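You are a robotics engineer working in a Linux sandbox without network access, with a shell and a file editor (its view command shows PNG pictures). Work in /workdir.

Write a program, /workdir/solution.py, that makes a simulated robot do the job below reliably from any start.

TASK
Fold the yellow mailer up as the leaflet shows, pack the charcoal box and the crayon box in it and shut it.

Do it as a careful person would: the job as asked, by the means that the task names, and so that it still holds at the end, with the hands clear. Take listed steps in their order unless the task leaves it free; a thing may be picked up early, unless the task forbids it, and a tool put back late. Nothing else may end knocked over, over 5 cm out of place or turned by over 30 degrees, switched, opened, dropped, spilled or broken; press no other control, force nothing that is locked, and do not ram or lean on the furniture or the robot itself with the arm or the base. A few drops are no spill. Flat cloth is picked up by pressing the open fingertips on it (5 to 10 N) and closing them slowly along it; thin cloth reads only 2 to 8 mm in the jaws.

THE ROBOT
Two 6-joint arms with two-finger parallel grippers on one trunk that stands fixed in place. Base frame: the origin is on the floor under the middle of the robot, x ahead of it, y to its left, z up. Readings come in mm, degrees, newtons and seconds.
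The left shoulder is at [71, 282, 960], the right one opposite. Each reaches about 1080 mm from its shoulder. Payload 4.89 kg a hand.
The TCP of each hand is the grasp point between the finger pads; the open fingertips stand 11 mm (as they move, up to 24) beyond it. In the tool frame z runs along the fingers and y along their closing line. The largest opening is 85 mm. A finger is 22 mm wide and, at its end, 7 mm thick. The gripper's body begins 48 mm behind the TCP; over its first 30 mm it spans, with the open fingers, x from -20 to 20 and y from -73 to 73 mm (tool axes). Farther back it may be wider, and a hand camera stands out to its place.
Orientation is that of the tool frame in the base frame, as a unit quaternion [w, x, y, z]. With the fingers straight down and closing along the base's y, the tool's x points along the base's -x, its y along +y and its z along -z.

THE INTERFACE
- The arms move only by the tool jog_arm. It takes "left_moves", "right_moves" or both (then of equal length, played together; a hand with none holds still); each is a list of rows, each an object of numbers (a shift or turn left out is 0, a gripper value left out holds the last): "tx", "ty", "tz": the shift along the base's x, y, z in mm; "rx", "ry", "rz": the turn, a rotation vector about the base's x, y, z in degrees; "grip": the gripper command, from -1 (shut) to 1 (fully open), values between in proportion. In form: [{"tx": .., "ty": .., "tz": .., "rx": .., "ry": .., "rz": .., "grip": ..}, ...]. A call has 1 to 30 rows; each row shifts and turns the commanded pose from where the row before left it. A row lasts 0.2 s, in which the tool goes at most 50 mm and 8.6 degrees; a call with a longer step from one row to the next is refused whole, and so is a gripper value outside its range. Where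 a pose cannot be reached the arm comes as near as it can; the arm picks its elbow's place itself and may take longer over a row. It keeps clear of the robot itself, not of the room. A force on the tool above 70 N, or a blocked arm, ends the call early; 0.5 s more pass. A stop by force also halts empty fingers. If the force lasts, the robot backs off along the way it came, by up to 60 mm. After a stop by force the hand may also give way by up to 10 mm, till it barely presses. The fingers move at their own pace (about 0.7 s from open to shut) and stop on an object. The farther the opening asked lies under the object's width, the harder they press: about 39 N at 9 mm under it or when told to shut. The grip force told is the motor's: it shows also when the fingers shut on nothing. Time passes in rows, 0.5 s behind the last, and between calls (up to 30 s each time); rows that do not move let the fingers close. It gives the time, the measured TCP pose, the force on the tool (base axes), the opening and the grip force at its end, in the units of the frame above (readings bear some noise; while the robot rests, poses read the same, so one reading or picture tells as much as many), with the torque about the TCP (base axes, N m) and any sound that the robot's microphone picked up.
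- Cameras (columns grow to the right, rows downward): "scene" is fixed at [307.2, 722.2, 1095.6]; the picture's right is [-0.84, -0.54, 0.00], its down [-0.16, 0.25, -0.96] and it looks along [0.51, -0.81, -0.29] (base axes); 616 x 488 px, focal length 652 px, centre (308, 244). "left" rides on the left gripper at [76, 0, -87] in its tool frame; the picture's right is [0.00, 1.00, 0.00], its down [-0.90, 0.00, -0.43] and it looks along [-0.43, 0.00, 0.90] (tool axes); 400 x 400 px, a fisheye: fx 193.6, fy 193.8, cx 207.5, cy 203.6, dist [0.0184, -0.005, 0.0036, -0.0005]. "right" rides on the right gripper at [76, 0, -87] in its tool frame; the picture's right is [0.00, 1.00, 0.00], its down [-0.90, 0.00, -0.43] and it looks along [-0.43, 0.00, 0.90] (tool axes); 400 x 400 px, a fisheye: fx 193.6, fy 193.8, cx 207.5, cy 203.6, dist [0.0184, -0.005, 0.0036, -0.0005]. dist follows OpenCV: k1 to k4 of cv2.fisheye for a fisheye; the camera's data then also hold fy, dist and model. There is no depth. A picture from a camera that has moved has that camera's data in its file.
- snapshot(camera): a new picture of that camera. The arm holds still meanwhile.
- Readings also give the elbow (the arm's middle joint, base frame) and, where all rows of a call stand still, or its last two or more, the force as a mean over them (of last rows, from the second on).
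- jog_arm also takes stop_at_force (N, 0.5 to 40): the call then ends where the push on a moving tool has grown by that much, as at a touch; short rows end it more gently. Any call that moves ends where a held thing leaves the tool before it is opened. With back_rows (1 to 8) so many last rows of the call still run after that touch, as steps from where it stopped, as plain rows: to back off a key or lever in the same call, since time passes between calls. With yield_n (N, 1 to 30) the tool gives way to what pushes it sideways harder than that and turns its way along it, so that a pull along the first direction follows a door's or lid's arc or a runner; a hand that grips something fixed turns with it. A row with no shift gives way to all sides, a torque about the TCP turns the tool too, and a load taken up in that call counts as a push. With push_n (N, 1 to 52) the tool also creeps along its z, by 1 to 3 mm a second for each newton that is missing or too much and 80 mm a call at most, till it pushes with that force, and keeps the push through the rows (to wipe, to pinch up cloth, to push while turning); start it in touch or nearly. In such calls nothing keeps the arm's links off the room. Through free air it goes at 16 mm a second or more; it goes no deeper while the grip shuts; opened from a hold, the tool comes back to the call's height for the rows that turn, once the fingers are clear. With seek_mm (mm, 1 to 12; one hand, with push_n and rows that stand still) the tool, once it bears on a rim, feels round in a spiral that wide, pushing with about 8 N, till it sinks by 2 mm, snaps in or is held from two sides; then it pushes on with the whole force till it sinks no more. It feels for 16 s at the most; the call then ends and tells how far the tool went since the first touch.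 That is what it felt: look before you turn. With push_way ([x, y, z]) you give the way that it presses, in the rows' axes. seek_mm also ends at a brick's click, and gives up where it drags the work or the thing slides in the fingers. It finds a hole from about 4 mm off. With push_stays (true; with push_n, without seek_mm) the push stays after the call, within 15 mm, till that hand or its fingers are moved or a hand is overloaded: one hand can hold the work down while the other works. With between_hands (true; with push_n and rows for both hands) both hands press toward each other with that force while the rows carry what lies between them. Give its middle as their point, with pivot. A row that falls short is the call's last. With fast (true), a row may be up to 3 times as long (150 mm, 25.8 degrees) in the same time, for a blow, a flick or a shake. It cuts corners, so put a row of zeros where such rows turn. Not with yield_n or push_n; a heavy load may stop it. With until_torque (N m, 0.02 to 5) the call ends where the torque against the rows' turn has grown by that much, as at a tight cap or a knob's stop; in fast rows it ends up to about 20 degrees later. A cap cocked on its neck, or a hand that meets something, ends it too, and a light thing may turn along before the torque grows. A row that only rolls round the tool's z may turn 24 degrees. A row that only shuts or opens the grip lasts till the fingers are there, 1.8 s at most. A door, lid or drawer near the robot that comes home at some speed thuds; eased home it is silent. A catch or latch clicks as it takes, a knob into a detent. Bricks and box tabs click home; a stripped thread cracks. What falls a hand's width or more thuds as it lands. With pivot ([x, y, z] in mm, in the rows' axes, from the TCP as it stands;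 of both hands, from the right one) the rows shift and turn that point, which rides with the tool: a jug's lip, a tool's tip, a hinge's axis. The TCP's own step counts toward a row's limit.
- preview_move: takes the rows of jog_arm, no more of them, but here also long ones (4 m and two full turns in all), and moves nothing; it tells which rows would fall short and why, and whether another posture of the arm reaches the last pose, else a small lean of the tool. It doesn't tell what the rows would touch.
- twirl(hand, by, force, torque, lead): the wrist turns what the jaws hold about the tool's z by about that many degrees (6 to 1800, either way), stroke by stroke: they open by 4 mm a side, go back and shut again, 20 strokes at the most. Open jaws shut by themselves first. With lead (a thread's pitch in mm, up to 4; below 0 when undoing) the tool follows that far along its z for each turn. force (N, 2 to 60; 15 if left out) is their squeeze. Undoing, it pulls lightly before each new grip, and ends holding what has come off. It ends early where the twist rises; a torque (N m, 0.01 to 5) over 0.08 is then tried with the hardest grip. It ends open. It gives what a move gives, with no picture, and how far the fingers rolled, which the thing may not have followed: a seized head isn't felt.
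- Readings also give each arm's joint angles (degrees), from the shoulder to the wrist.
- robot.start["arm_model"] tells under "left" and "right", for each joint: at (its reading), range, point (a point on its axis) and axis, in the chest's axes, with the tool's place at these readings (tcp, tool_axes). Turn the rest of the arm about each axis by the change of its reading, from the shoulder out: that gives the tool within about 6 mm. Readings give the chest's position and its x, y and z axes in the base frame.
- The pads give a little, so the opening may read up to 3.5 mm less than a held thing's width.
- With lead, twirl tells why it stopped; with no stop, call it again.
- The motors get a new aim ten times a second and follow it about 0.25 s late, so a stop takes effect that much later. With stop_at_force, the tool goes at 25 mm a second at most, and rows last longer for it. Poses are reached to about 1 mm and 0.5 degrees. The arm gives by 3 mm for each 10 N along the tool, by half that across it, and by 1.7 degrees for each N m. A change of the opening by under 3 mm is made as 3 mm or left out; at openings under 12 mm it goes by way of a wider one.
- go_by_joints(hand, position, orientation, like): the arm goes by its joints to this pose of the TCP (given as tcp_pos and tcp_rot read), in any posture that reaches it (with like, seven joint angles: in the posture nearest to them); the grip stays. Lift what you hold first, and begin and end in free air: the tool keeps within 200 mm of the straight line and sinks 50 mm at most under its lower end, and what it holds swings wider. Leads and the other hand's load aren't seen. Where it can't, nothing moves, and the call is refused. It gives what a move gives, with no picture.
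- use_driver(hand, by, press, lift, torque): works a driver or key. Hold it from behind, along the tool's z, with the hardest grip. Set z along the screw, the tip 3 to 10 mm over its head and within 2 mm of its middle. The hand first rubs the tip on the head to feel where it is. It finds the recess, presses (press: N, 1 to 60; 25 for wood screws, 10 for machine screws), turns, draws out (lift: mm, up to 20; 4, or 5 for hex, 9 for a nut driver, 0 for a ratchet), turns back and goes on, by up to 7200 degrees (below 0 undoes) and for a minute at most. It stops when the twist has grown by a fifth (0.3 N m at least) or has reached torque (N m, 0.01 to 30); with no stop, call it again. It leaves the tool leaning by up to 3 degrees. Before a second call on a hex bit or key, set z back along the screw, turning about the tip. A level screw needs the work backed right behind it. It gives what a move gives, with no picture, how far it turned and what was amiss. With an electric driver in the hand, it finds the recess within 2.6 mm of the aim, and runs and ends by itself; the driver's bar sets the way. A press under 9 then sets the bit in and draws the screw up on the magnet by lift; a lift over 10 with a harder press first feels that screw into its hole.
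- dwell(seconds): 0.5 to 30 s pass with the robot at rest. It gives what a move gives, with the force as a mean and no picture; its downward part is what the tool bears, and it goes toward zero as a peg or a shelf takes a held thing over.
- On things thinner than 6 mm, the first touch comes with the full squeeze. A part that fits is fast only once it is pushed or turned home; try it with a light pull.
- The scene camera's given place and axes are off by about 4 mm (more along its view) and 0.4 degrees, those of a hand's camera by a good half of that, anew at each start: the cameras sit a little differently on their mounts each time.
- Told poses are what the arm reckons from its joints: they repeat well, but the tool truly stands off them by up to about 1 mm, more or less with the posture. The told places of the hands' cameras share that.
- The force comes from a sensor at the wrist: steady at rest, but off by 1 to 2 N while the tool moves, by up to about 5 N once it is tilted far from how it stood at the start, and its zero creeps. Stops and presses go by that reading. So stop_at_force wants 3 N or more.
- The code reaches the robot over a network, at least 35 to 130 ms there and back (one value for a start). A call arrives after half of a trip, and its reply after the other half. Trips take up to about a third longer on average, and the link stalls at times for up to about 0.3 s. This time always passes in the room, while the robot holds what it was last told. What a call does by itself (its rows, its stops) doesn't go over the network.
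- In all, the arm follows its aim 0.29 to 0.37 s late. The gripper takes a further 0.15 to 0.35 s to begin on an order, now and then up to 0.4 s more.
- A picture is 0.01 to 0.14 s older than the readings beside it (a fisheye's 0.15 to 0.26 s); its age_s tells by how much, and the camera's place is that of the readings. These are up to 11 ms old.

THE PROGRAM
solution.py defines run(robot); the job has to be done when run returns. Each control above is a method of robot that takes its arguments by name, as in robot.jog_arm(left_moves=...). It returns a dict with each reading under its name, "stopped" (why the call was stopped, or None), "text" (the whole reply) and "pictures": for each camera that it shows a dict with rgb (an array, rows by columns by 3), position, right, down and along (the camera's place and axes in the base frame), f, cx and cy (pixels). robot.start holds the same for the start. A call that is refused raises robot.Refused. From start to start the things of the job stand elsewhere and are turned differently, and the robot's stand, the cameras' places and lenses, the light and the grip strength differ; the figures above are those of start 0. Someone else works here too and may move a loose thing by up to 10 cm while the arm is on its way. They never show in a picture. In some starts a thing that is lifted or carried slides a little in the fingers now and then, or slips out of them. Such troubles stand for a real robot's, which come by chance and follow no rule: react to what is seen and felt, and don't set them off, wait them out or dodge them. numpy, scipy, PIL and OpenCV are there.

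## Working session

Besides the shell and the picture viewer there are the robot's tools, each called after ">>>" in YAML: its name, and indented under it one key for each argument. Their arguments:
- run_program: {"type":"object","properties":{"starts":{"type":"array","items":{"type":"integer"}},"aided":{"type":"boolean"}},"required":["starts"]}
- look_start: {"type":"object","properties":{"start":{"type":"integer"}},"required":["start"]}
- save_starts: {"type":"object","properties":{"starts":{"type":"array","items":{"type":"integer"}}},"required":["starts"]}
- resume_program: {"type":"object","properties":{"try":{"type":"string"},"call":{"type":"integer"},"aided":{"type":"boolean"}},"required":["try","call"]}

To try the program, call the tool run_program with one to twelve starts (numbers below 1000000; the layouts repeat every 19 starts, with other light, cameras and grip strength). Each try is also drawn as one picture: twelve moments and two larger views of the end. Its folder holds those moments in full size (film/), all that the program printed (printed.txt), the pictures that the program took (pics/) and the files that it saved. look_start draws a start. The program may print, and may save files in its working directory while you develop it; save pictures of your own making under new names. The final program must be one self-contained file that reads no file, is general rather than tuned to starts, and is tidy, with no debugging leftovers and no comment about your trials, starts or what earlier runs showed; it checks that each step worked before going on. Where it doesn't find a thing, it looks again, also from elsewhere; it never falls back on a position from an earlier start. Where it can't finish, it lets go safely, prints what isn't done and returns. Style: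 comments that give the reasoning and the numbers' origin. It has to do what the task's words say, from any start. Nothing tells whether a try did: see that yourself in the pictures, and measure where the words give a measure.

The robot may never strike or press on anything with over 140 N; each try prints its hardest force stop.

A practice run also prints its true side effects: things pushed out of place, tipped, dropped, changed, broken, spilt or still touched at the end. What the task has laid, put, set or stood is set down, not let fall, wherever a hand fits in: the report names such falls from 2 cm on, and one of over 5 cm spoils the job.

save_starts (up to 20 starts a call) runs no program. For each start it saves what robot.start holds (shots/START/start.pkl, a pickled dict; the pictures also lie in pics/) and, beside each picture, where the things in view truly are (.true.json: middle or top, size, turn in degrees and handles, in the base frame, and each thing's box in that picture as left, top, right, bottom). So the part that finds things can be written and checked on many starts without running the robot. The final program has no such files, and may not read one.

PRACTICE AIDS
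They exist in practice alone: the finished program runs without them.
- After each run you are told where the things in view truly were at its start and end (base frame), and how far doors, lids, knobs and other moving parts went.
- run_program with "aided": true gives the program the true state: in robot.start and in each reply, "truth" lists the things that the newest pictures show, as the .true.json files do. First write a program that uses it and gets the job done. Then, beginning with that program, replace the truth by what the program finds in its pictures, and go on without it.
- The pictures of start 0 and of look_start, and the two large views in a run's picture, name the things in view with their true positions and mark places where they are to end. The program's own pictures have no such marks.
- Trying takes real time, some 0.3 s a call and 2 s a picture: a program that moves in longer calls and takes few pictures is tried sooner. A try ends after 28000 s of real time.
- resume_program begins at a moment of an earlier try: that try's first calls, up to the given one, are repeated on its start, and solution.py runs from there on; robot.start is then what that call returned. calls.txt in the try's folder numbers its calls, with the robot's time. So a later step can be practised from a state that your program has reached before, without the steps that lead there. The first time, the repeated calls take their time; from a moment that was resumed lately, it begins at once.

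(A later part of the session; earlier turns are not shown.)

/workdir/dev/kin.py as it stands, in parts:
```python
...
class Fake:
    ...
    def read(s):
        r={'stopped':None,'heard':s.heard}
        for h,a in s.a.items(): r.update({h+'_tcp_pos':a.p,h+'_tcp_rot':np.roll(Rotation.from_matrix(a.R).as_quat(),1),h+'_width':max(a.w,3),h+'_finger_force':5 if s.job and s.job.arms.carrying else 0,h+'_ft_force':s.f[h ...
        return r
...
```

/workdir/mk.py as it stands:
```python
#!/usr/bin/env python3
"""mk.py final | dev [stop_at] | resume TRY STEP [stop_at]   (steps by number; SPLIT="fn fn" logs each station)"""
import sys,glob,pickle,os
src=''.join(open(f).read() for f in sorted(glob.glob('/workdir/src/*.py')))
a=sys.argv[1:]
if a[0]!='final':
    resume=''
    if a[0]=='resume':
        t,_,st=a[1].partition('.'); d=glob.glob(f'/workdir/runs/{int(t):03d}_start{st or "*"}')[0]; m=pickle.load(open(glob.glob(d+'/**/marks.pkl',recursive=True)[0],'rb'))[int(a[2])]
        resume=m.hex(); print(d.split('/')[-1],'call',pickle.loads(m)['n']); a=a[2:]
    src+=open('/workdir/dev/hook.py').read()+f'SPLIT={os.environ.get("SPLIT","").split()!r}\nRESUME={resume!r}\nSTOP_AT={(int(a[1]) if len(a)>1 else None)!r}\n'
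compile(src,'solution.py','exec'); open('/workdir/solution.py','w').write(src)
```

```bash
cd /workdir && cat src/b_see.py
```

```text
# ---------------------------------------------------------------- shapes

def ring(corners, step=7):
    """A flat polygon as points about a step apart, counter-clockwise."""
    c = np.array(corners, float)
    if cv2.contourArea(c.astype(np.float32), True) < 0:
        c = c[::-1]
    points = np.concatenate([np.linspace(a, b, int(np.linalg.norm(b - a) / step) + 1, endpoint=False)
                             for a, b in zip(c, np.roll(c, -1, 0))])
    return np.c_[points, np.zeros(len(points))]


def mirrored(half, axis):
    """A whole outline from its half on the positive side of u (axis 0) or v (axis 1)."""
    return half + [(-u, v) if axis == 0 else (u, -v) for u, v in half[::-1]]


def blank():
    """The panels of the flat blank, measured from pictures: name -> (the panel it hangs on,
    a point of the crease, the way from the crease over the panel, outline). Parents come first."""
    panels = {
        'base': (None, (0, 0), (1, 0), mirrored([(90.8, -54), (90.8, 54)], 0)),
        'front wall': ('base', (0, -54), (0, -1),
                       mirrored([(87.5, -54), (87.5, -114.6), (10, -114.6), (7, -107.5), (1, -104.6)], 0)),
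        'back wall': ('base', (0, 54), (0, 1), mirrored([(87.5, 54), (87.5, 114), (79.8, 115)], 0)),
        'lid': ('back wall', (0, 115), (0, 1), mirrored([(79.8, 115), (79.8, 219.7)], 0)),
        'tuck flap': ('lid', (0, 219.7), (0, 1), mirrored([(74.6, 219.7), (74.6, 257), (69.5, 269.7), (57, 275)], 0)),
    }
    for s, side in HAND.items():
        def add(name, parent, crease, outline):
            panels[f'{side} {name}'] = (parent, (s * crease, 0), (s, 0), [(s * u, v) for u, v in outline])
        for e, end in END.items():
            add(f'{end} ear', f'{end} wall', 87.5,
                [(u, e * v) for u, v in ((87.5, 57), (137.7, 57), (137.7, 96.3), (112.5, 111.3), (87.5, 112))])
        add('outer wall', 'base', 90.8, mirrored([(90.8, 55.3), (151.8, 55.3)], 1))
        add('wall top', f'{side} outer wall', 151.8, mirrored([(151.8, 53), (158.5, 51.5)], 1))
        add('inner wall', f'{side} wall top', 158.5,
            mirrored([(158.5, 51.5), (218.5, 48.3), (218.5, 38), (221, 36), (221, 19), (218.5, 17)], 1))
        add('lid wing', 'lid', 79.8,
            [(79.8, 117.5), (101.5, 124.8), (116.8, 141), (131.1, 160.5), (131.1, 195), (79.8, 213.3)])
    return {name: (parent, np.array([*point, 0.0]), np.cross([*way, 0], Z), ring(outline))
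            for name, (parent, point, way, outline) in panels.items()}


PANELS = blank()
CARD = 3.0                         # thickness; the creases lie in its middle


def frame_of(state):
    return Frame(state['x'], state['y'], state['yaw'])


def mailer_faces(state, eye):
    """Of each panel the outline of the face that is turned to the eye.
    state holds x, y, yaw and the angle of each crease."""
    F = frame_of(state)
    placed, faces = {None: (F.R, F.at(0, 0, CARD / 2))}, {}
    for name, (parent, point, axis, outline) in PANELS.items():
        R, p = placed[parent]
        if state.get(name):
            fold = rot(axis, state[name])
            R, p = R @ fold, p + R @ (point - fold @ point)
        placed[name] = R, p
        facing = np.sign((eye - p) @ R[:, 2])
        faces[name] = outline @ R.T + p + facing * CARD / 2 * R[:, 2]
    return faces


BOXES = {'crayon box': (85, 48, 17), 'charcoal box': (125, 40, 17)}


def box_shape(name):
    """A function like mailer_faces for a box: its top and four sides. state holds x, y, yaw and h."""
    a, b, c = np.array(BOXES[name]) / (2, 2, 1)
    rings = [ring(mirrored([(a, -b), (a, b)], 0)) + [0, 0, c]]
    for s in (-1, 1):
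        rings.append(ring(mirrored([(a, 0), (a, c)], 0))[:, [0, 2, 1]] + [0, s * b, 0])
        rings.append(ring(mirrored([(b, 0), (b, c)], 0))[:, [2, 0, 1]] + [s * a, 0, 0])

    def faces(state, eye):
        F = frame_of(state)
        return {i: points @ F.R.T + F.at(0, 0, state['h']) for i, points in enumerate(rings)}
    return faces


SHAPES = {'mailer': mailer_faces, **{name: box_shape(name) for name in BOXES}}


# ---------------------------------------------------------------- seeing

def sample(image, pixels):
    pixels = pixels.astype(np.float32)
    return cv2.remap(image.astype(np.float32, copy=False), pixels[..., 0], pixels[..., 1], cv2.INTER_LINEAR)


def hand_parts(width):
    """Blocks (x, y, z ranges in tool axes) that hold what a hand's own camera sees of it, and the rest."""
    w, tip = width / 2, tip_reach(width)
    fingers = [part for s in (-1, 1) for part in (
        ((-13, 13), (s * (w - 2), s * (w + 16)), (tip - 42, tip + 2)),
        ((-21, 21), (s * w / 3, s * (45 + w * .7)), (-70, tip - 36)))]
    return fingers + [((-30, 30), (-40, 40), (-75, -46))], [
        ((-55, 42), (-66, 66), (-125, -45)), ((40, 102), (-25, 25), (-125, -75)), ((-62, 62), (-62, 62), (-260, -125))]


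class View:
    """A picture of a hand's fisheye camera, sorted into what looks like each thing."""

    def __init__(self, shot, hand, poses):
        self.shot, self.hand = shot, hand
        self.eye = np.array(shot['position'], float)
        self.axes = np.array([shot['right'], shot['down'], shot['along']], float)
        self.size = shot['rgb'].shape[:2]
        self.centre = np.array([shot['cx'], shot['cy']]) - .5      # told from the first pixel's corner
        self.free = self.not_hidden(poses)

        # Ratios of the colours don't change with shade. Wood and greys have the same yellowness,
        # the card about 0.7 more and the crayon box's red 0.6 less, under any colour cast.
        r, g, b = np.log(cv2.GaussianBlur(shot['rgb'].astype(np.float32), (0, 0), .6) + 8).transpose(2, 0, 1)
        lit = self.free & (g > np.log(45))
        yellow, warm = 2 * g - r - b, r - b
        plain = np.percentile(yellow[lit], 20)
        yellow -= np.median(yellow[lit & (yellow < plain + .2)])
        # The print of both boxes is black and white, which lacks the wood's warmth.
        bare = lit & (abs(yellow) < .2)
        usual = np.percentile(warm[bare], 75)
        bare = (bare & (warm > usual / 2)).astype(np.float32)

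        def of_wood(image, far_off):       # taken from round about, since glare pales the wood in places
            return (cv2.blur(image * bare, (81, 81)) + .02 * far_off) / (cv2.blur(bare, (81, 81)) + .02)
        grey = np.clip((1 - warm / np.maximum(of_wood(warm, usual), .2)) / .8, 0, 1)
        # How much brighter than the wood. What is overexposed is brighter still than it reads.
        self.light = g - of_wood(g, np.median(g[lit])) + np.interp(g, np.log((235, 260)), (0, .2))
        self.red = np.clip(-yellow / .55, 0, 1)
        self.wood = (abs(yellow) < .2) & (grey < .5)
        # Card that faces the light may be overexposed, down to a quarter of its yellowness. Its edge
        # then lies at half of what it has there.
        brightest, yellowest = (cv2.dilate(image, np.ones((7, 7), np.uint8)) for image in (g, yellow))
        card = np.maximum(np.interp(brightest, np.log((200, 240)), (.66, .2)), np.minimum(yellowest, .66))
        # Where red meets white, the blur makes a thin line of the wood's colour.
        crayon = cv2.morphologyEx(np.maximum(grey, self.red), cv2.MORPH_CLOSE, np.ones((5, 5), np.uint8))
        self.looks = {'mailer': np.clip(yellow / card, 0, 1).astype(np.float32), 'charcoal box': grey, 'crayon box': crayon}

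    def signs(self, thing):
        """What each pixel says for (above 0) or against its being part of a thing, and its being the ground beside it."""
        alike, red = np.where(self.looks[thing] > .5, 1, -1), self.red > .4
        if thing == 'mailer':
            return alike, np.where(self.wood, 1, -1)
        # Both boxes have grey print, so the red (on two thirds of the crayon box) tells them apart.
        alike = 1.5 * red if thing == 'crayon box' else np.where(red, -3, alike)
        # They may lie on card. What else is bright may be glare; what is dark is the floor beyond the table.
        return alike, np.where(self.wood | (self.looks['mailer'] > .5), 1, np.clip(6 * self.light, -3, 0))

    def not_hidden(self, poses):
        """The pixels inside the lens's circle that no hand covers."""
        free = np.zeros(self.size, np.uint8)
        cv2.circle(free, (round(self.shot['cx']), round(self.shot['cy'])), round(1.08 * self.shot['f']), 1, -1)
        for hand, (p, R, width) in poses.items():
            fingers, body = hand_parts(width)
            for part in fingers + (body if hand != self.hand else []):
                points = np.stack(np.meshgrid(*(np.linspace(*span, 3) for span in part)), -1).reshape(-1, 3) @ R.T + p
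                ahead = (points - self.eye) @ self.axes[2] > 0
                if ahead.any():
                    cv2.fillConvexPoly(free, cv2.convexHull(self.project(points[ahead]).astype(np.int32)), 0)
        return free > 0

    def project(self, points, state={}):
        """Pixels of points. state may hold how far this camera truly sits off its told place."""
        mount = np.array([state.get((self.hand, i), 0.0) for i in range(6)])
        q = ((points - self.eye) @ self.axes.T - mount[:3]) @ turned(mount[3:])
        off = np.hypot(q[..., 0], q[..., 1]) + 1e-9
        t = np.arctan2(off, q[..., 2])
        t = t * (1 + sum(k * t ** (2 * i + 2) for i, k in enumerate(self.shot['dist'])))
        return q[..., :2] * (t / off)[..., None] * (self.shot['f'], self.shot['fy']) + self.centre

    def outlines(self, thing, state):
        faces = SHAPES[thing](state, self.eye)
        pixels = self.project(np.concatenate(list(faces.values())), state)
        return dict(zip(faces, np.split(pixels, np.cumsum([len(f) for f in faces.values()])[:-1])))

    def covered(self, outlines):
        mask = np.zeros(self.size, np.uint8)
        for points in outlines.values():
            cv2.fillPoly(mask, [np.round(points * 16).astype(np.int32)], 1, shift=4)
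        return mask

    def overlap(self, thing, state):
        """Pixels of the shape that look like the thing, less those that don't."""
        return (2 * self.looks[thing][(self.covered(self.outlines(thing, state)) > 0) & self.free] - 1).sum()

    def edges(self, thing, state, reach):
        """Where the shape's silhouette should be seen: the points' numbers, their outward normals, and
        how many pixels farther out the picture's edge lies (NaN where there is none within reach)."""
        outlines = self.outlines(thing, state)
        normals = []
        for points in outlines.values():
            along = (np.roll(points, -1, 0) - np.roll(points, 1, 0))
            side = np.sign(cv2.contourArea(points.astype(np.float32), True))
            normals.append(side * along[:, ::-1] * (1, -1) / (np.linalg.norm(along, axis=1, keepdims=True) + 1e-9))
        points, normals = np.concatenate(list(outlines.values())), np.concatenate(normals)
        mask, steps = self.covered(outlines).astype(np.float32), np.arange(-reach, reach + .1, .5)

        def across(image, offsets):
            return sample(image, points[:, None] + normals[:, None] * np.array(offsets)[:, None])
        seen = np.flatnonzero((across(mask, (2, 3.5)).max(1) < .2) & (across(mask, (-1.5, -3)).min(1) > .8)
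                              & (across(self.free, (-3, 0, 3)).min(1) > .99))
        profile = across(self.looks[thing], steps)[seen] - .5
        inner, outer = profile[:, :-1], profile[:, 1:]
        where = np.where((inner > 0) & (outer <= 0), steps[:-1] + .5 * inner / np.maximum(inner - outer, 1e-6), np.inf)
        gap = np.take_along_axis(where, abs(where).argmin(1)[:, None], 1)[:, 0]
        return seen, normals[seen], np.where(np.isfinite(gap), gap, np.nan)


def climb(views, thing, state, keys, steps, cost=0):
    """Change keys of a thing's state by ever smaller steps (mm or degrees) while its overlap grows.
    A change must win cost pixels a picture for each square of it."""
    first = state

    def score(trial):
        change = sum((trial[key] - first[key]) ** 2 for key in keys)
        return sum(view.overlap(thing, trial) - cost * change for view in views)
    best = score(state)
    for step in steps if keys else ():
        for _ in range(8):
            trials = [{**state, key: state[key] + change} for key in keys for change in (-step, step)]
            scores = [score(trial) for trial in trials]
            if max(scores) <= best:
                break
            best, state = max(scores), trials[int(np.argmax(scores))]
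    return best, state


def fit(views, thing, state, spread):
    """Lay the shape's silhouette on the pictures' edges. spread tells for each free key how far it may
    be off. Gives the new state and the share of the silhouette that fits."""
    keys, state = list(spread), dict(state)
    first = np.array([state.get(key, 0.0) for key in keys], float)
    values, prior = first.copy(), np.diag([spread[key] ** -2.0 for key in keys])
    for reach in (9, 7, 5, 4, 3, 3):
        state.update(zip(keys, values))
        normal, pull, gaps = prior.copy(), prior @ (first - values), []
        for view in views:
            seen, normals, gap = view.edges(thing, state, reach)

            def pixels(trial):
                return np.concatenate(list(view.outlines(thing, trial).values()))[seen]
            here = pixels(state)
            slope = np.stack([((pixels({**state, key: state[key] + .1}) - here) * normals).sum(1) / .1 for key in keys], 1)
            # Far edges are likelier something else's. Neighbouring points err alike, so each counts half.
            weight = np.nan_to_num(.5 / (1 + (gap / (reach / 3)) ** 2))
            normal += slope.T @ (slope * weight[:, None])
            pull += slope.T @ (weight * np.nan_to_num(gap))
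            gaps.append(gap)
        values += np.linalg.solve(normal, pull)
    state.update(zip(keys, values))
    gaps = np.concatenate(gaps)
    return state, np.mean(abs(gaps) < 1.5) if len(gaps) >= 20 else 0.0


def measure(views, state, guesses):
    """The half-folded mailer's state, from the guess at its creases that looks most like the pictures.
    Its place is fitted first, or the creases would bend to make up for a shift; and they are held to
    their guess by 30 pixels at 10 degrees, since some hardly show. The first guess is the likely one,
    so another must be better by 60 pixels a picture."""
    shift = {'x': 4, 'y': 4, 'yaw': 2}
    placed = [fit(views, 'mailer', {**state, **guess}, shift)[0] for guess in guesses]
    tried = [climb(views, 'mailer', start, list(guesses[0]), (12, 4), .3) for start in placed]
    state = tried[np.argmax([score - 60 * len(views) * (i > 0) for i, (score, _) in enumerate(tried)])][1]
    return fit(views, 'mailer', state, {**shift, **{name: 8 if name in guesses[0] else 4 for name in PANELS if name in state}})


def relocate(views, state, guesses):
    """Where the half-folded mailer has got to, from pictures of the whole table."""
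    tried = [climb(views, 'mailer', {**state, **guess}, ('x', 'y', 'yaw'), (32, 12, 4, 2)) for guess in guesses]
    return max(tried, key=lambda result: result[0])[1]


def search(views, thing, state):
    """Slide a flat thing's outline, turned every way, over a plan of the table. The best place is filled
    with its looks and has bare ground all round. Gives its score (1 for bare wood, 3 at best) and state there."""
    cell, half = 4, 72 if thing == 'mailer' else 24
    xs, ys = np.arange(400, 1100, cell), np.arange(-700, 700, cell)
    top = CARD if thing == 'mailer' else state['h'] + BOXES[thing][2]
    plan = np.stack([*np.meshgrid(xs, ys), np.full((len(ys), len(xs)), TABLE + top)], -1)
    layers, count = 0, .1
    for view in views:             # the nearer camera counts for much more
        pixels = view.project(plan, state)
        free = sample(view.free, pixels) * (700 / np.linalg.norm(plan - view.eye, axis=2)) ** 4
        layers += free * np.array([sample(image, pixels) for image in (*view.signs(thing), view.light)])
        count += free
    inside, around, light = layers / count

    def mean(layer, part):
        return cv2.filter2D(layer, -1, part / part.sum(), borderType=cv2.BORDER_CONSTANT)
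    best, grid = -np.inf, cell * (np.dstack(np.indices((2 * half + 1,) * 2)[::-1]) - half)
    for yaw in range(0, 360, 6):
        shape = np.zeros(grid.shape[:2], np.uint8)
        for points in SHAPES[thing]({'x': 0, 'y': 0, 'h': 0, 'yaw': yaw}, Z * 9999).values():
            cv2.fillPoly(shape, [np.round(points[:, :2] / cell + half).astype(np.int32)], 1)
        rim = cv2.dilate(shape, np.ones((13, 13), np.uint8)) - cv2.dilate(shape, np.ones((5, 5), np.uint8))
        score = 2 * mean(inside, shape)
        if thing == 'charcoal box':
            # Floor, glare and leaflet are grey too, but lack the white band along a third of this box's top,
            # which is half as bright again as the wood and the rest of the top.
            band = shape * (grid @ ray(yaw + 90) > BOXES[thing][1] / 6)
            score *= np.clip((mean(light, band) - np.maximum(mean(light, shape - band), 0)) / np.log(1.5), 0, 1)
        score += mean(around, rim)
        row, column = np.unravel_index(score.argmax(), score.shape)
        if score.max() > best:
            best, state = score.max(), {**state, 'x': xs[column], 'y': ys[row], 'yaw': yaw}
    return best, state


def locate(views, thing, state):
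    """A flat thing's place on the table, or None if it is not clearly seen.
    A camera that sits farther along its view than told shows it larger, so that is fitted too."""
    score, state = search(views, thing, state)
    _, state = climb(views, thing, state, ('x', 'y', 'yaw'), (4, 2))
    state, share = fit(views, thing, state, {'x': 10, 'y': 10, 'yaw': 6, **{(view.hand, 2): 4 for view in views}})
    return state if score > 1.7 and share > .4 else None
```

```bash
cd /workdir && sed -n 325,550p src/d_job.py
```

```text
    # -------- the front and back walls

    def lift_edge(self, s, crease, out, length, camera, push):
        """Raise a flap that lies flat. No finger gets under it, but a pad pressed on its cut edge takes
        it along by friction, to 48 degrees. It springs back to about 15."""
        arms = self.arms

        def pad(r, h):
            return pad_pose(crease + out * r + Z * h, out, camera, 5)
        arms.travel(s, pad(length + 6, 110), pad(length + 6, 8), rest=2)
        for more in (1, 1.25, 1.5):
            arms.adopt(s)
            zero = arms.force(s)
            # The edge is only 3 mm high, so the table's true height is felt first.
            arms.move(s, pad(length + 6, -2), speed=4, rest=3)
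            floor = -2 + np.clip((arms.force(s) - zero)[2] / arms.STIFFNESS - .3, 0, 3)
            arms.move(s, pad(length + 6, floor), pad(length - 2, floor), speed=4)
            start = [pad((length - 2) * cos(a), floor + length * sin(a)) for a in (0, 0, 0, 0, 0, 0, 2, 4, 6, 9, 12, 15)]
            arms.push_along(s, start, -out, push * more + zero @ out)
            if (arms.force(s) - zero) @ out > 3:       # the edge is still on the pad
                break
            arms.move(s, pad(length + 8, 35), pad(length + 6, 8), rest=2)
        else:
            raise Slipped('a flap could not be lifted off the table')
        # The arm is softer downward than sideways, so the arc narrows to keep up the push.
        off = arms.aim[s][0] - pad(0, 0)[0]
        r, first = np.hypot(off @ out, off[2]), np.degrees(np.arctan2(off[2], off @ out))
        arms.move(s, *(pad(*(r - (a - first) / 20) * ray(a)) for a in np.linspace(first, 48, 12)), speed=7, rest=2)
        arms.shift(s, out * 20 + Z * 6, rest=1)
        arms.adopt(s)

    def get_under(self, s, crease, out, length, camera, push, height):
        """Bring the outer pad's tip (7 mm thick) low before a flap whose edge is now at that height."""
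        if height < 10:
            self.lift_edge(s, crease, out, length, camera, push)
        else:
            self.arms.travel(s, pad_pose(crease + out * (length + 20) + Z * 130, out, camera, 22))
        self.arms.move(s, scoop_pose(crease, out, camera, length + 20, 24, lean=22),
                       pad_pose(crease + out * (length + 12) + Z * 5.5, out, camera, 45))

    def pinch_wing(self):
        """Take the lid's right wing by its faces, folded up by 50 degrees. Gives the hand's pose."""
        arms, M = self.arms, self.M
        crease = M.at(79.8, 176, 0)
        under = partial(scoop_pose, crease, M.U, -M.V)

        def on_wing(width):        # skewed in the wing's plane, which keeps the wrist from its dead point
            p, R, _ = under(18, 50, 0, 40)
            return about(under(18, 50, width, 40), p + R[:, 2] * tip_reach(0), M.way(-sin(50), 0, cos(50)), 15)
        R = M.tool((sin(35), 0, -cos(35)), (1, 0, 0))
        self.hold(LEFT, M.at(-10, 176, CARD), R, 0, (-10, 0, 0), 30, place(M.at(-10, 176, 130), R, 0))
        self.get_under(RIGHT, crease, M.U, 51.3, -M.V, 10, 51.3 * sin(self.angle('right lid wing')))
        arms.move(RIGHT, under(40, 9), under(38, 20, 70, 40), under(34, 35, 55, 40), under(28, 50, 40, 40),
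                  *map(on_wing, (40, 20, 3, 0)), speed=8, rest=4)
        if arms.width(RIGHT) < 1.5:
            raise Slipped("the lid's wing is not between the pads")
        arms.let_up(LEFT)
        arms.move(LEFT, backed(arms.aim[LEFT], 40, 40))
        return on_wing(0)

    def raise_lid(self, pinch):
        """Swing the lid and the back wall up by the pinched wing, and leave the wing flat again."""
        arms, M = self.arms, self.M
        raised = [about(pinch, M.at(0, 54, 1.5), M.U, a) for a in range(4, 89, 4)]
        arms.move(RIGHT, *raised, speed=10)
        # Bent forward, the wing would catch the side wall later; bent back to -20 degrees it rests flat.
        wing = partial(about, raised[-1], M.at(79.8, 54, 1.5), M.way(0, cos(88), sin(88)))
        arms.move(RIGHT, *map(wing, range(5, 71, 5)), speed=10, rest=5)
        arms.move(RIGHT, wing(50), turn=5)
        arms.grip(RIGHT, 30)
        arms.move(RIGHT, backed(arms.aim[RIGHT], 70))

    def back_wall(self):
        """The back wall has no free edge. It is raised by the lid beyond it, then pushed over from behind."""
        arms, M = self.arms, self.M
        pinch = self.pinch_wing() if self.angle('back wall') < 25 else None
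        R = M.tool((0, sin(48), -cos(48)), (0, -1, 0))             # leaning so far that the lid swings past upright
        self.hold(LEFT, M.at(0, -40, CARD), R, 85, (10, 0, 0), 32, place(M.at(0, -40, 100), R, 85))
        if pinch:
            self.raise_lid(pinch)
        R = M.tool((-.78, -.45, -.43), (0, -.8, .6))

        def behind(a, u=55):
            return place(M.at(u, *(54, 1.5) + 50 * ray(a) + 12 * ray(a - 90)), R, 0)
        arms.travel(RIGHT, *(place(M.at(u, 130, h), R, 0) for u, h in ((200, 90), (170, 19), (55, 19))))
        # The wall's ears meet the side flaps at 140 degrees. Held there, it comes to rest at about 82.
        arms.move(RIGHT, *map(behind, (35, 45, 60, 75, 90, 100, 110, 120, 130, 138, 146, 153)), speed=9)
        arms.wait(7)
        arms.move(RIGHT, *map(behind, (140, 120, 100, 80, 60)), behind(50, 170), speed=15)
        arms.shift(RIGHT, M.way(60, 0, 100))
        arms.let_up(LEFT)
        arms.move(LEFT, backed(arms.aim[LEFT], 40, 60))
        arms.travel(LEFT, self.perch(LEFT))

    def back_wall_stands(self):
        guesses = (82, 0, 3), (40, 0, 3), (0, 0, 17)
        return self.look([RIGHT], ('back wall', 'lid', 'right lid wing'), guesses)[0] > 68

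    def front_wall(self):
        arms, M = self.arms, self.M
        if LEFT not in arms.pressing:      # well back on the base, where the wall doesn't reach at 140 degrees
            R = M.tool((sin(30) * cos(14), sin(14), -cos(30) * cos(14)), (0, -1, 0))
            self.hold(LEFT, M.at(-25, 25, CARD), R, 0, (0, -6 * np.sign(R[2, 1]), 0), 30,
                      place(M.at(-40, -10, 110), R, 0), place(M.at(-25, 20, 40), R, 0))
        crease = M.at(40, -54, 0)

        def under(a, r=47):        # the jaws narrow as they come over the base, to stay off the back wall
            return scoop_pose(crease, -M.V, M.U, r, a, np.interp(a, (90, 120), (85, 40)))
        # This long crease takes 3.5 N at the edge, and the pads' friction is 0.5: 14 N is twice the need.
        self.get_under(RIGHT, crease, -M.V, 60.6, M.U, 14, 60.6 * sin(self.angle('front wall')))
        arms.move(RIGHT, under(7, 52), *map(under, range(20, 151, 10)), speed=8)
        arms.wait(7)
        arms.move(RIGHT, *map(under, range(140, 39, -20)), speed=12)
        arms.move(RIGHT, backed(arms.aim[RIGHT], 40, 80))

    def front_wall_stands(self):
        return self.look([RIGHT], ['front wall'], ([82], [15]))[0] > 68

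    # -------- the ears

    def sweeper(self, s, a, twist):
        """Axes for sweep: the hand leans outward by 45 degrees and swings a little with the flap."""
        psi = np.interp(a, (0, 90, 150), twist)
        return self.M.tool((-s * cos(psi), sin(psi), -1), (0, -1, 0))

    def sweep(self, s, finger, top, back):
        """Push a flap round its upright crease to top degrees with the shut fingertips, and let it spring back."""
        arms = self.arms
        start = finger(-10, 40, 6)
        arms.travel(s, backed(start, back), backed(start, 40), start)
        arms.move(s, *map(finger, (*range(0, top - 5, 15), top)), speed=9)
        arms.wait(4)
        arms.move(s, *map(finger, (top - 15, 120, 100, 80, 65)), backed(finger(65), back), speed=20)

    def ear(self, s, e):
        """Pushed low down, the ear bends its wall outward least. From 153 degrees it comes back to 88."""
        M, wall = self.M, self.angle(f'{END[e]} wall')
        up, inward = M.way(0, e * cos(wall), sin(wall)), M.way(0, -e * sin(wall), cos(wall))

        def finger(a, r=34, gap=0):
            point = M.at(s * 87.5, e * 54, 1.5) + up * 11 + (s * M.U * cos(a) + inward * sin(a)) * r
            R = self.sweeper(s, a, (-5, 0, 18) if e == BACK else (5, 0, -5))
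            p = against(point, s * M.U * sin(a) - inward * cos(a), R, gap)[0]
            return np.append(p[:2], TABLE + 13 - R[2, 2] * tip_reach(0)), R, 0
        self.sweep(s, finger, 153, 130)

    def ears(self, s):
        self.work_with(s)
        for e, end in END.items():
            if self.angle(f'{HAND[s]} {end} ear') < 50:
                self.ear(s, e)

    def ears_are_in(self, s):
        creases = [f'{HAND[s]} {end} ear' for end in END.values()]
        return min(self.look([s], creases, ((88, 88), (88, 5), (5, 88), (5, 5)))) >= 50

    # -------- the side walls

    def nudge(self, s, e):
        """Push the front or back wall upright again. Leaning out, it tips its ears up into the side wall's fold."""
        M = self.M
        R = M.tool((-s * .78, -.45, -.43), (0, -.8, .6)) if e == BACK else M.tool((-s * .5, .45, -.74), (0, -1, 0))

        def finger(a):
            return against(M.at(s * 62, e * (54 + 48 * cos(a)), 1.5 + 48 * sin(a)), M.way(0, e * sin(a), -cos(a)), R)
        way_in = [(finger(55)[0] + M.way(s * u, 0, h), R, 0) for u, h in ((130, 90), (70, 15), (0, 0))]
        self.arms.travel(s, *way_in)
        # The back wall stops short, or the lid's wing would come into the side flap's way.
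        self.arms.move(s, finger(75), finger(91 if e == FRONT else 89), speed=6, rest=10)
        self.arms.move(s, finger(75), *way_in[::-1], speed=25)
        self.state[f'{END[e]} wall'] = 82

    def flap_height(self, s):
        """How high a side flap's free edge stands over the table."""
        return side_point(*map(self.angle, side_creases(s)), 60)[1]

    def raise_side(self, s):
        """Lift a side flap, till it stays high enough for the shut fingers to get under it."""
        self.work_with(s)
        arms, M = self.arms, self.M
        for e, end in END.items():
            if self.angle(f'{end} wall') < 85:
                self.nudge(s, e)

        def under(u, h):
            return pad_pose(M.at(s * u, 0, h), s * M.U, -M.V, 45)
        self.get_under(s, M.at(s * 151.8, 0, 0), s * M.U, 66.7, -M.V, 10, self.flap_height(s))
        curl = [under(*side_point(outer, 18, 5, 36)) for outer in (10, 25, 40, 52, 64)]
        arms.move(s, under(205, 5), *curl, speed=8, rest=3)
        arms.move(s, *curl[3:0:-1], under(235, 25), under(245, 70), speed=15)

    def side_is_raised(self, s):
        self.look([s], side_creases(s), ((28, 1, 16), (0, 0, 10)))
        return self.flap_height(s) > 35

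    def curl_in(self, s):
        """Stand the outer wall up and swing the inner wall down over the ears. The jaws end astride both."""
        arms, M = self.arms, self.M
        outer, top, inner = map(self.angle, side_creases(s))

        def inner_pad(point, lean=45, width=0):
            R = M.tool((-s * sin(lean), sin(5), -cos(lean)), (0, -1, 0))
            return place(M.at(s * point[0], 0, point[1]), R, width, (0, -np.sign(R[:, 1] @ M.U) * s * width / 2, 0))

        def astride(top, inner, r, lean=45):           # the other pad's tip lies on the outer wall
            point = side_point(89.5, top, inner, r)
            return inner_pad(point, lean, (92.8 - point[0]) / cos(lean))
        if top + inner < 65:
            arms.travel(s, inner_pad((245, 90)), inner_pad((235, 14)))
            arms.move(s, inner_pad((200, 15)), *(inner_pad(side_point(a, 12, 4, r, 7))
                                                 for a, r in ((30, 28), (52, 22), (74, 16))), speed=9)
            # Of the two creases at the wall's top, the one that gives first grows softer and takes the whole
            # bend. That should be the outer one, so the pad pushes close to them.
            for station in ((22, 10, 13), (45, 12, 10), (70, 14, 9), (95, 18, 9, 43)):
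                arms.move(s, astride(*station), speed=5, turn=4)
            arms.move(s, astride(120, 22, 9, 38), speed=5, turn=4, rest=8)
        else:                      # once curled, the flap fits between the open jaws
            behind = partial(scoop_pose, M.at(s * 90.8, 0, 0), s * M.U, -M.V, 44)
            arms.travel(s, backed(behind(outer - 15), 60, 60), backed(behind(outer - 15), 30))
            arms.move(s, *map(behind, np.linspace(outer - 15, 89, 6)), speed=8)
            arms.move(s, astride(60, 60, 22, 35), speed=6, turn=4, rest=4)
        arms.move(s, astride(100, 46, 22, 25), astride(97, 54, 38, 12), astride(92, 62, 52, 0), speed=6, turn=4, rest=2)

    def roll_side(self, s):
        """Roll a side wall in, squeeze its three layers (9.6 mm) together and drive its two tabs home."""
        self.work_with(s)
```

```bash
cd /workdir && ./mk.py final && wc -l solution.py && python3 -c "import ast;ast.parse(open('solution.py').read())" && grep -n "truth\|open(\|debug\|imwrite\|pickle" solution.py; python3 -m pyflakes solution.py 2>/dev/null; md5sum solution.py; rm -rf src_v4; cp -r src src_v4; cp solution.py src_final_v4.py.bak
```

```text
1393 solution.py
25a86a4785adf46f72987097ad875d20  solution.py
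```

>>> run_program:
  starts: [5000,5001,5002,5003,5004,5005,5006,5007,5008,5009,5010,5011]

```text
start 5000: the program ran to its end; ended at 868 s after 370 calls; force stops 0; side effects: none; picture: runs/062_start5000/film.png
truly, at the start (base frame, mm): yellow mailer middle [711.0, 14.0, 741.0], turned -26.0 degrees; charcoal box middle [639.0, 381.0, 748.0], turned -98.0 degrees; yellow mailer inside top [712.0, 17.0, 743.0], turned -26.0 degrees; crayon box middle [620.0, -418.0, 748.0], turned 72.0 degrees; yellow mailer left lid wing middle [691.0, 209.0, 741.0], turned to 0.0 degrees (shut 90.0, open 0.0); yellow mailer left back ear middle [646.0, 137.0, 741.0], turned to 0.0 degrees (shut 90.0, open 0.0); yellow mailer left inner wall middle [541.0, 95.0, 741.0], turned to 0.0 degrees (shut 90.0, open 0.0); yellow mailer left wall top middle [571.0, 81.0, 741.0], turned to -0.0 degrees (shut 90.0, open 0.0); yellow mailer right front ear middle [775.0, -109.0, 741.0], turned to -0.0 degrees (shut 90.0, open 0.0); yellow mailer front wall middle [674.0, -62.0, 741.0], turned to 0.0 degrees (shut 90.0, open 0.0); yellow mailer left outer wall middle [601.0, 66.0, 741.0], turned to -0.0 degrees (shut 90.0, open 0.0); yellow mailer lid middle [783.0, 165.0, 741.0], turned to -0.0 degrees (shut 90.0, open 0.0); yellow mailer tuck flap middle [817.0, 236.0, 741.0], turned to -0.0 degrees (shut 90.0, open 0.0); yellow mailer back wall middle [747.0, 90.0, 741.0], turned to -0.0 degrees (shut 90.0, open 0.0); yellow mailer left front ear middle [574.0, -13.0, 741.0], turned to -0.0 degrees (shut 90.0, open 0.0); yellow mailer right outer wall middle [820.0, -39.0, 741.0], turned to -0.0 degrees (shut 90.0, open 0.0)
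truly, at the end (base frame, mm): yellow mailer right wall top middle [658.0, -89.0, 803.0], turned to 80.1 degrees (shut 90.0, open 0.0); yellow mailer left wall top middle [654.0, 86.0, 803.0], turned to 82.3 degrees (shut 90.0, open 0.0); yellow mailer right outer wall middle [658.0, -92.0, 772.0], turned to 89.6 degrees (shut 90.0, open 0.0); yellow mailer left outer wall middle [654.0, 90.0, 772.0], turned to 89.6 degrees (shut 90.0, open 0.0); yellow mailer right inner wall middle [658.0, -85.0, 774.0], turned to 99.1 degrees (shut 90.0, open 0.0); yellow mailer left inner wall middle [654.0, 83.0, 773.0], turned to 97.0 degrees (shut 90.0, open 0.0); yellow mailer right lid wing middle [658.0, -78.0, 778.0], turned to 98.1 degrees (shut 90.0, open 0.0); yellow mailer lid middle [656.0, -1.0, 800.0], turned to 91.3 degrees (shut 90.0, open 0.0); yellow mailer front wall middle [601.0, -3.0, 772.0], turned to 89.2 degrees (shut 90.0, open 0.0); leaflet middle [1063.0, -42.0, 873.0], turned -93.0 degrees
truly, parts that move: yellow mailer left lid wing turns from 90 (shut) to 0 (open) degrees: 0 at the start, 0 to 164.3 on the way, 95.4 at the end; yellow mailer left back ear turns from 90 (shut) to 0 (open) degrees: 0 at the start, -0.8 to 156.7 on the way, 89.5 at the end; yellow mailer left inner wall turns from 90 (shut) to 0 (open) degrees: 0 at the start, 0 to 110.5 on the way, 97 at the end; yellow mailer left wall top turns from 90 (shut) to 0 (open) degrees: -0 at the start, -1 to 86.1 on the way, 82.3 at the end; yellow mailer right front ear turns from 90 (shut) to 0 (open) degrees: -0 at the start, -12.5 to 148.6 on the way, 89.5 at the end; yellow mailer front wall turns from 90 (shut) to 0 (open) degrees: 0 at the start, 0 to 140.9 on the way, 89.2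 at the end; yellow mailer left outer wall turns from 90 (shut) to 0 (open) degrees: -0 at the start, -0 to 91.8 on the way, 89.6 at the end; yellow mailer lid turns from 90 (shut) to 0 (open) degrees: -0 at the start, -19.3 to 91.3 on the way, 91.3 at the end
While trying to put the charcoal box aside: stopped in row 13 (left hand): the held thing left the tool; the commanded pose is now the measured one
The mailer is folded, packed and shut.

start 5001: the program ran to its end; ended at 871 s after 384 calls; force stops 0; side effects: none; picture: runs/062_start5001/film.png
truly, at the start (base frame, mm): yellow mailer middle [650.0, -6.0, 741.0], turned -79.0 degrees; charcoal box middle [714.0, 335.0, 748.0], turned -7.0 degrees; yellow mailer inside top [654.0, -5.0, 743.0], turned -79.0 degrees; crayon box middle [582.0, -315.0, 748.0], turned -47.0 degrees; yellow mailer right inner wall middle [687.0, -191.0, 741.0], turned to 0.0 degrees (shut 90.0, open 0.0); yellow mailer right wall top middle [681.0, -158.0, 741.0], turned to 0.0 degrees (shut 90.0, open 0.0); yellow mailer right front ear middle [590.0, -131.0, 741.0], turned to -0.0 degrees (shut 90.0, open 0.0); yellow mailer right outer wall middle [674.0, -125.0, 741.0], turned to -0.0 degrees (shut 90.0, open 0.0); yellow mailer left inner wall middle [613.0, 179.0, 741.0], turned to 0.0 degrees (shut 90.0, open 0.0); yellow mailer left wall top middle [620.0, 147.0, 741.0], turned to 0.0 degrees (shut 90.0, open 0.0); yellow mailer right back ear middle [753.0, -98.0, 741.0], turned to 0.0 degrees (shut 90.0, open 0.0); yellow mailer left outer wall middle [627.0, 114.0, 741.0], turned to -0.0 degrees (shut 90.0, open 0.0); yellow mailer front wall middle [568.0, -22.0, 741.0], turned to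 0.0 degrees (shut 90.0, open 0.0); yellow mailer left front ear middle [547.0, 87.0, 741.0], turned to -0.0 degrees (shut 90.0, open 0.0); yellow mailer left back ear middle [710.0, 120.0, 741.0], turned to 0.0 degrees (shut 90.0, open 0.0); yellow mailer right lid wing middle [835.0, -73.0, 741.0], turned to 0.0 degrees (shut 90.0, open 0.0)
truly, at the end (base frame, mm): yellow mailer right wall top middle [663.0, -88.0, 803.0], turned to 80.4 degrees (shut 90.0, open 0.0); yellow mailer left wall top middle [654.0, 87.0, 803.0], turned to 81.1 degrees (shut 90.0, open 0.0); yellow mailer right outer wall middle [663.0, -91.0, 772.0], turned to 89.6 degrees (shut 90.0, open 0.0); yellow mailer left outer wall middle [654.0, 91.0, 772.0], turned to 89.6 degrees (shut 90.0, open 0.0); yellow mailer right inner wall middle [663.0, -84.0, 774.0], turned to 98.8 degrees (shut 90.0, open 0.0); yellow mailer left inner wall middle [654.0, 84.0, 774.0], turned to 98.1 degrees (shut 90.0, open 0.0); yellow mailer lid middle [659.0, 0.0, 800.0], turned to 91.3 degrees (shut 90.0, open 0.0); yellow mailer front wall middle [604.0, -3.0, 772.0], turned to 89.2 degrees (shut 90.0, open 0.0); leaflet middle [1073.0, 81.0, 873.0], turned -86.0 degrees
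truly, parts that move: yellow mailer right inner wall turns from 90 (shut) to 0 (open) degrees: 0 at the start, 0 to 106.7 on the way, 98.8 at the end; yellow mailer right wall top turns from 90 (shut) to 0 (open) degrees: 0 at the start, -1.2 to 99 on the way, 80.4 at the end; yellow mailer right front ear turns from 90 (shut) to 0 (open) degrees: -0 at the start, -8.1 to 151 on the way, 89.5 at the end; yellow mailer right outer wall turns from 90 (shut) to 0 (open) degrees: -0 at the start, -0 to 90.4 on the way, 89.6 at the end; yellow mailer left inner wall turns from 90 (shut) to 0 (open) degrees: 0 at the start, 0 to 110.7 on the way, 98.1 at the end; yellow mailer left wall top turns from 90 (shut) to 0 (open) degrees: 0 at the start, 0 to 82.4 on the way, 81.1 at the end; yellow mailer right back ear turns from 90 (shut) to 0 (open) degrees: 0 at the start, -11 to 152.5 on the way, 89.5 at the end; yellow mailer left outer wall turns from 90 (shut) to 0 (open) degrees: -0 at the start, -0 to 91.6 on the way, 89.6 at the end
While trying to pack the charcoal box: stopped in row 17 (left hand): the held thing left the tool; the commanded pose is now the measured one
The mailer is folded, packed and shut.

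start 5002: the program ran to its end; ended at 896 s after 387 calls; force stops 0; side effects: none; picture: runs/062_start5002/film.png
truly, at the start (base frame, mm): yellow mailer middle [698.0, 84.0, 741.0], turned 121.0 degrees; charcoal box middle [834.0, 260.0, 748.0], turned -156.0 degrees; yellow mailer inside top [694.0, 82.0, 743.0], turned 121.0 degrees; crayon box middle [721.0, -353.0, 748.0], turned 138.0 degrees; yellow mailer left lid wing middle [608.0, -91.0, 741.0], turned to 0.0 degrees (shut 90.0, open 0.0); yellow mailer right back ear middle [569.0, 135.0, 741.0], turned to 0.0 degrees (shut 90.0, open 0.0); yellow mailer right inner wall middle [599.0, 245.0, 741.0], turned to 0.0 degrees (shut 90.0, open 0.0); yellow mailer left back ear middle [685.0, -54.0, 741.0], turned to 0.0 degrees (shut 90.0, open 0.0); yellow mailer right wall top middle [616.0, 216.0, 741.0], turned to 0.0 degrees (shut 90.0, open 0.0); yellow mailer right outer wall middle [634.0, 188.0, 741.0], turned to -0.0 degrees (shut 90.0, open 0.0); yellow mailer right lid wing middle [501.0, 83.0, 741.0], turned to 0.0 degrees (shut 90.0, open 0.0); yellow mailer left inner wall middle [796.0, -77.0, 741.0], turned to 0.0 degrees (shut 90.0, open 0.0); yellow mailer left wall top middle [779.0, -49.0, 741.0], turned to 0.0 degrees (shut 90.0, open 0.0); yellow mailer back wall middle [625.0, 40.0, 741.0], turned to -0.0 degrees (shut 90.0, open 0.0); yellow mailer right front ear middle [710.0, 222.0, 741.0], turned to -0.0 degrees (shut 90.0, open 0.0); yellow mailer left outer wall middle [761.0, -20.0, 741.0], turned to -0.0 degrees (shut 90.0, open 0.0)
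truly, at the end (base frame, mm): yellow mailer right wall top middle [662.0, -87.0, 803.0], turned to 80.5 degrees (shut 90.0, open 0.0); yellow mailer left wall top middle [658.0, 88.0, 802.0], turned to 92.6 degrees (shut 90.0, open 0.0); yellow mailer right outer wall middle [662.0, -90.0, 772.0], turned to 89.6 degrees (shut 90.0, open 0.0); yellow mailer left outer wall middle [658.0, 91.0, 772.0], turned to 89.6 degrees (shut 90.0, open 0.0); yellow mailer right inner wall middle [662.0, -83.0, 774.0], turned to 98.8 degrees (shut 90.0, open 0.0); yellow mailer left inner wall middle [658.0, 84.0, 772.0], turned to 86.7 degrees (shut 90.0, open 0.0); yellow mailer lid middle [661.0, 0.0, 800.0], turned to 91.3 degrees (shut 90.0, open 0.0); yellow mailer front wall middle [606.0, -1.0, 772.0], turned to 89.3 degrees (shut 90.0, open 0.0); leaflet middle [1064.0, -7.0, 873.0], turned -88.0 degrees
truly, parts that move: yellow mailer left lid wing turns from 90 (shut) to 0 (open) degrees: 0 at the start, 0 to 169.2 on the way, 98.2 at the end; yellow mailer right back ear turns from 90 (shut) to 0 (open) degrees: 0 at the start, -10.5 to 152.6 on the way, 89.5 at the end; yellow mailer right inner wall turns from 90 (shut) to 0 (open) degrees: 0 at the start, 0 to 107.5 on the way, 98.8 at the end; yellow mailer left back ear turns from 90 (shut) to 0 (open) degrees: 0 at the start, -0.9 to 156.3 on the way, 89.5 at the end; yellow mailer right wall top turns from 90 (shut) to 0 (open) degrees: 0 at the start, -1 to 99 on the way, 80.5 at the end; yellow mailer right outer wall turns from 90 (shut) to 0 (open) degrees: -0 at the start, -0 to 90.4 on the way, 89.6 at the end; yellow mailer right lid wing turns from 90 (shut) to 0 (open) degrees: 0 at the start, -19.5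 to 167.7 on the way, 97.2 at the end; yellow mailer left inner wall turns from 90 (shut) to 0 (open) degrees: 0 at the start, 0 to 111.6 on the way, 86.7 at the end
The mailer is folded, packed and shut.

start 5003: the program ran to its end; ended at 867 s after 365 calls; force stops 0; side effects: none; picture: runs/062_start5003/film.png
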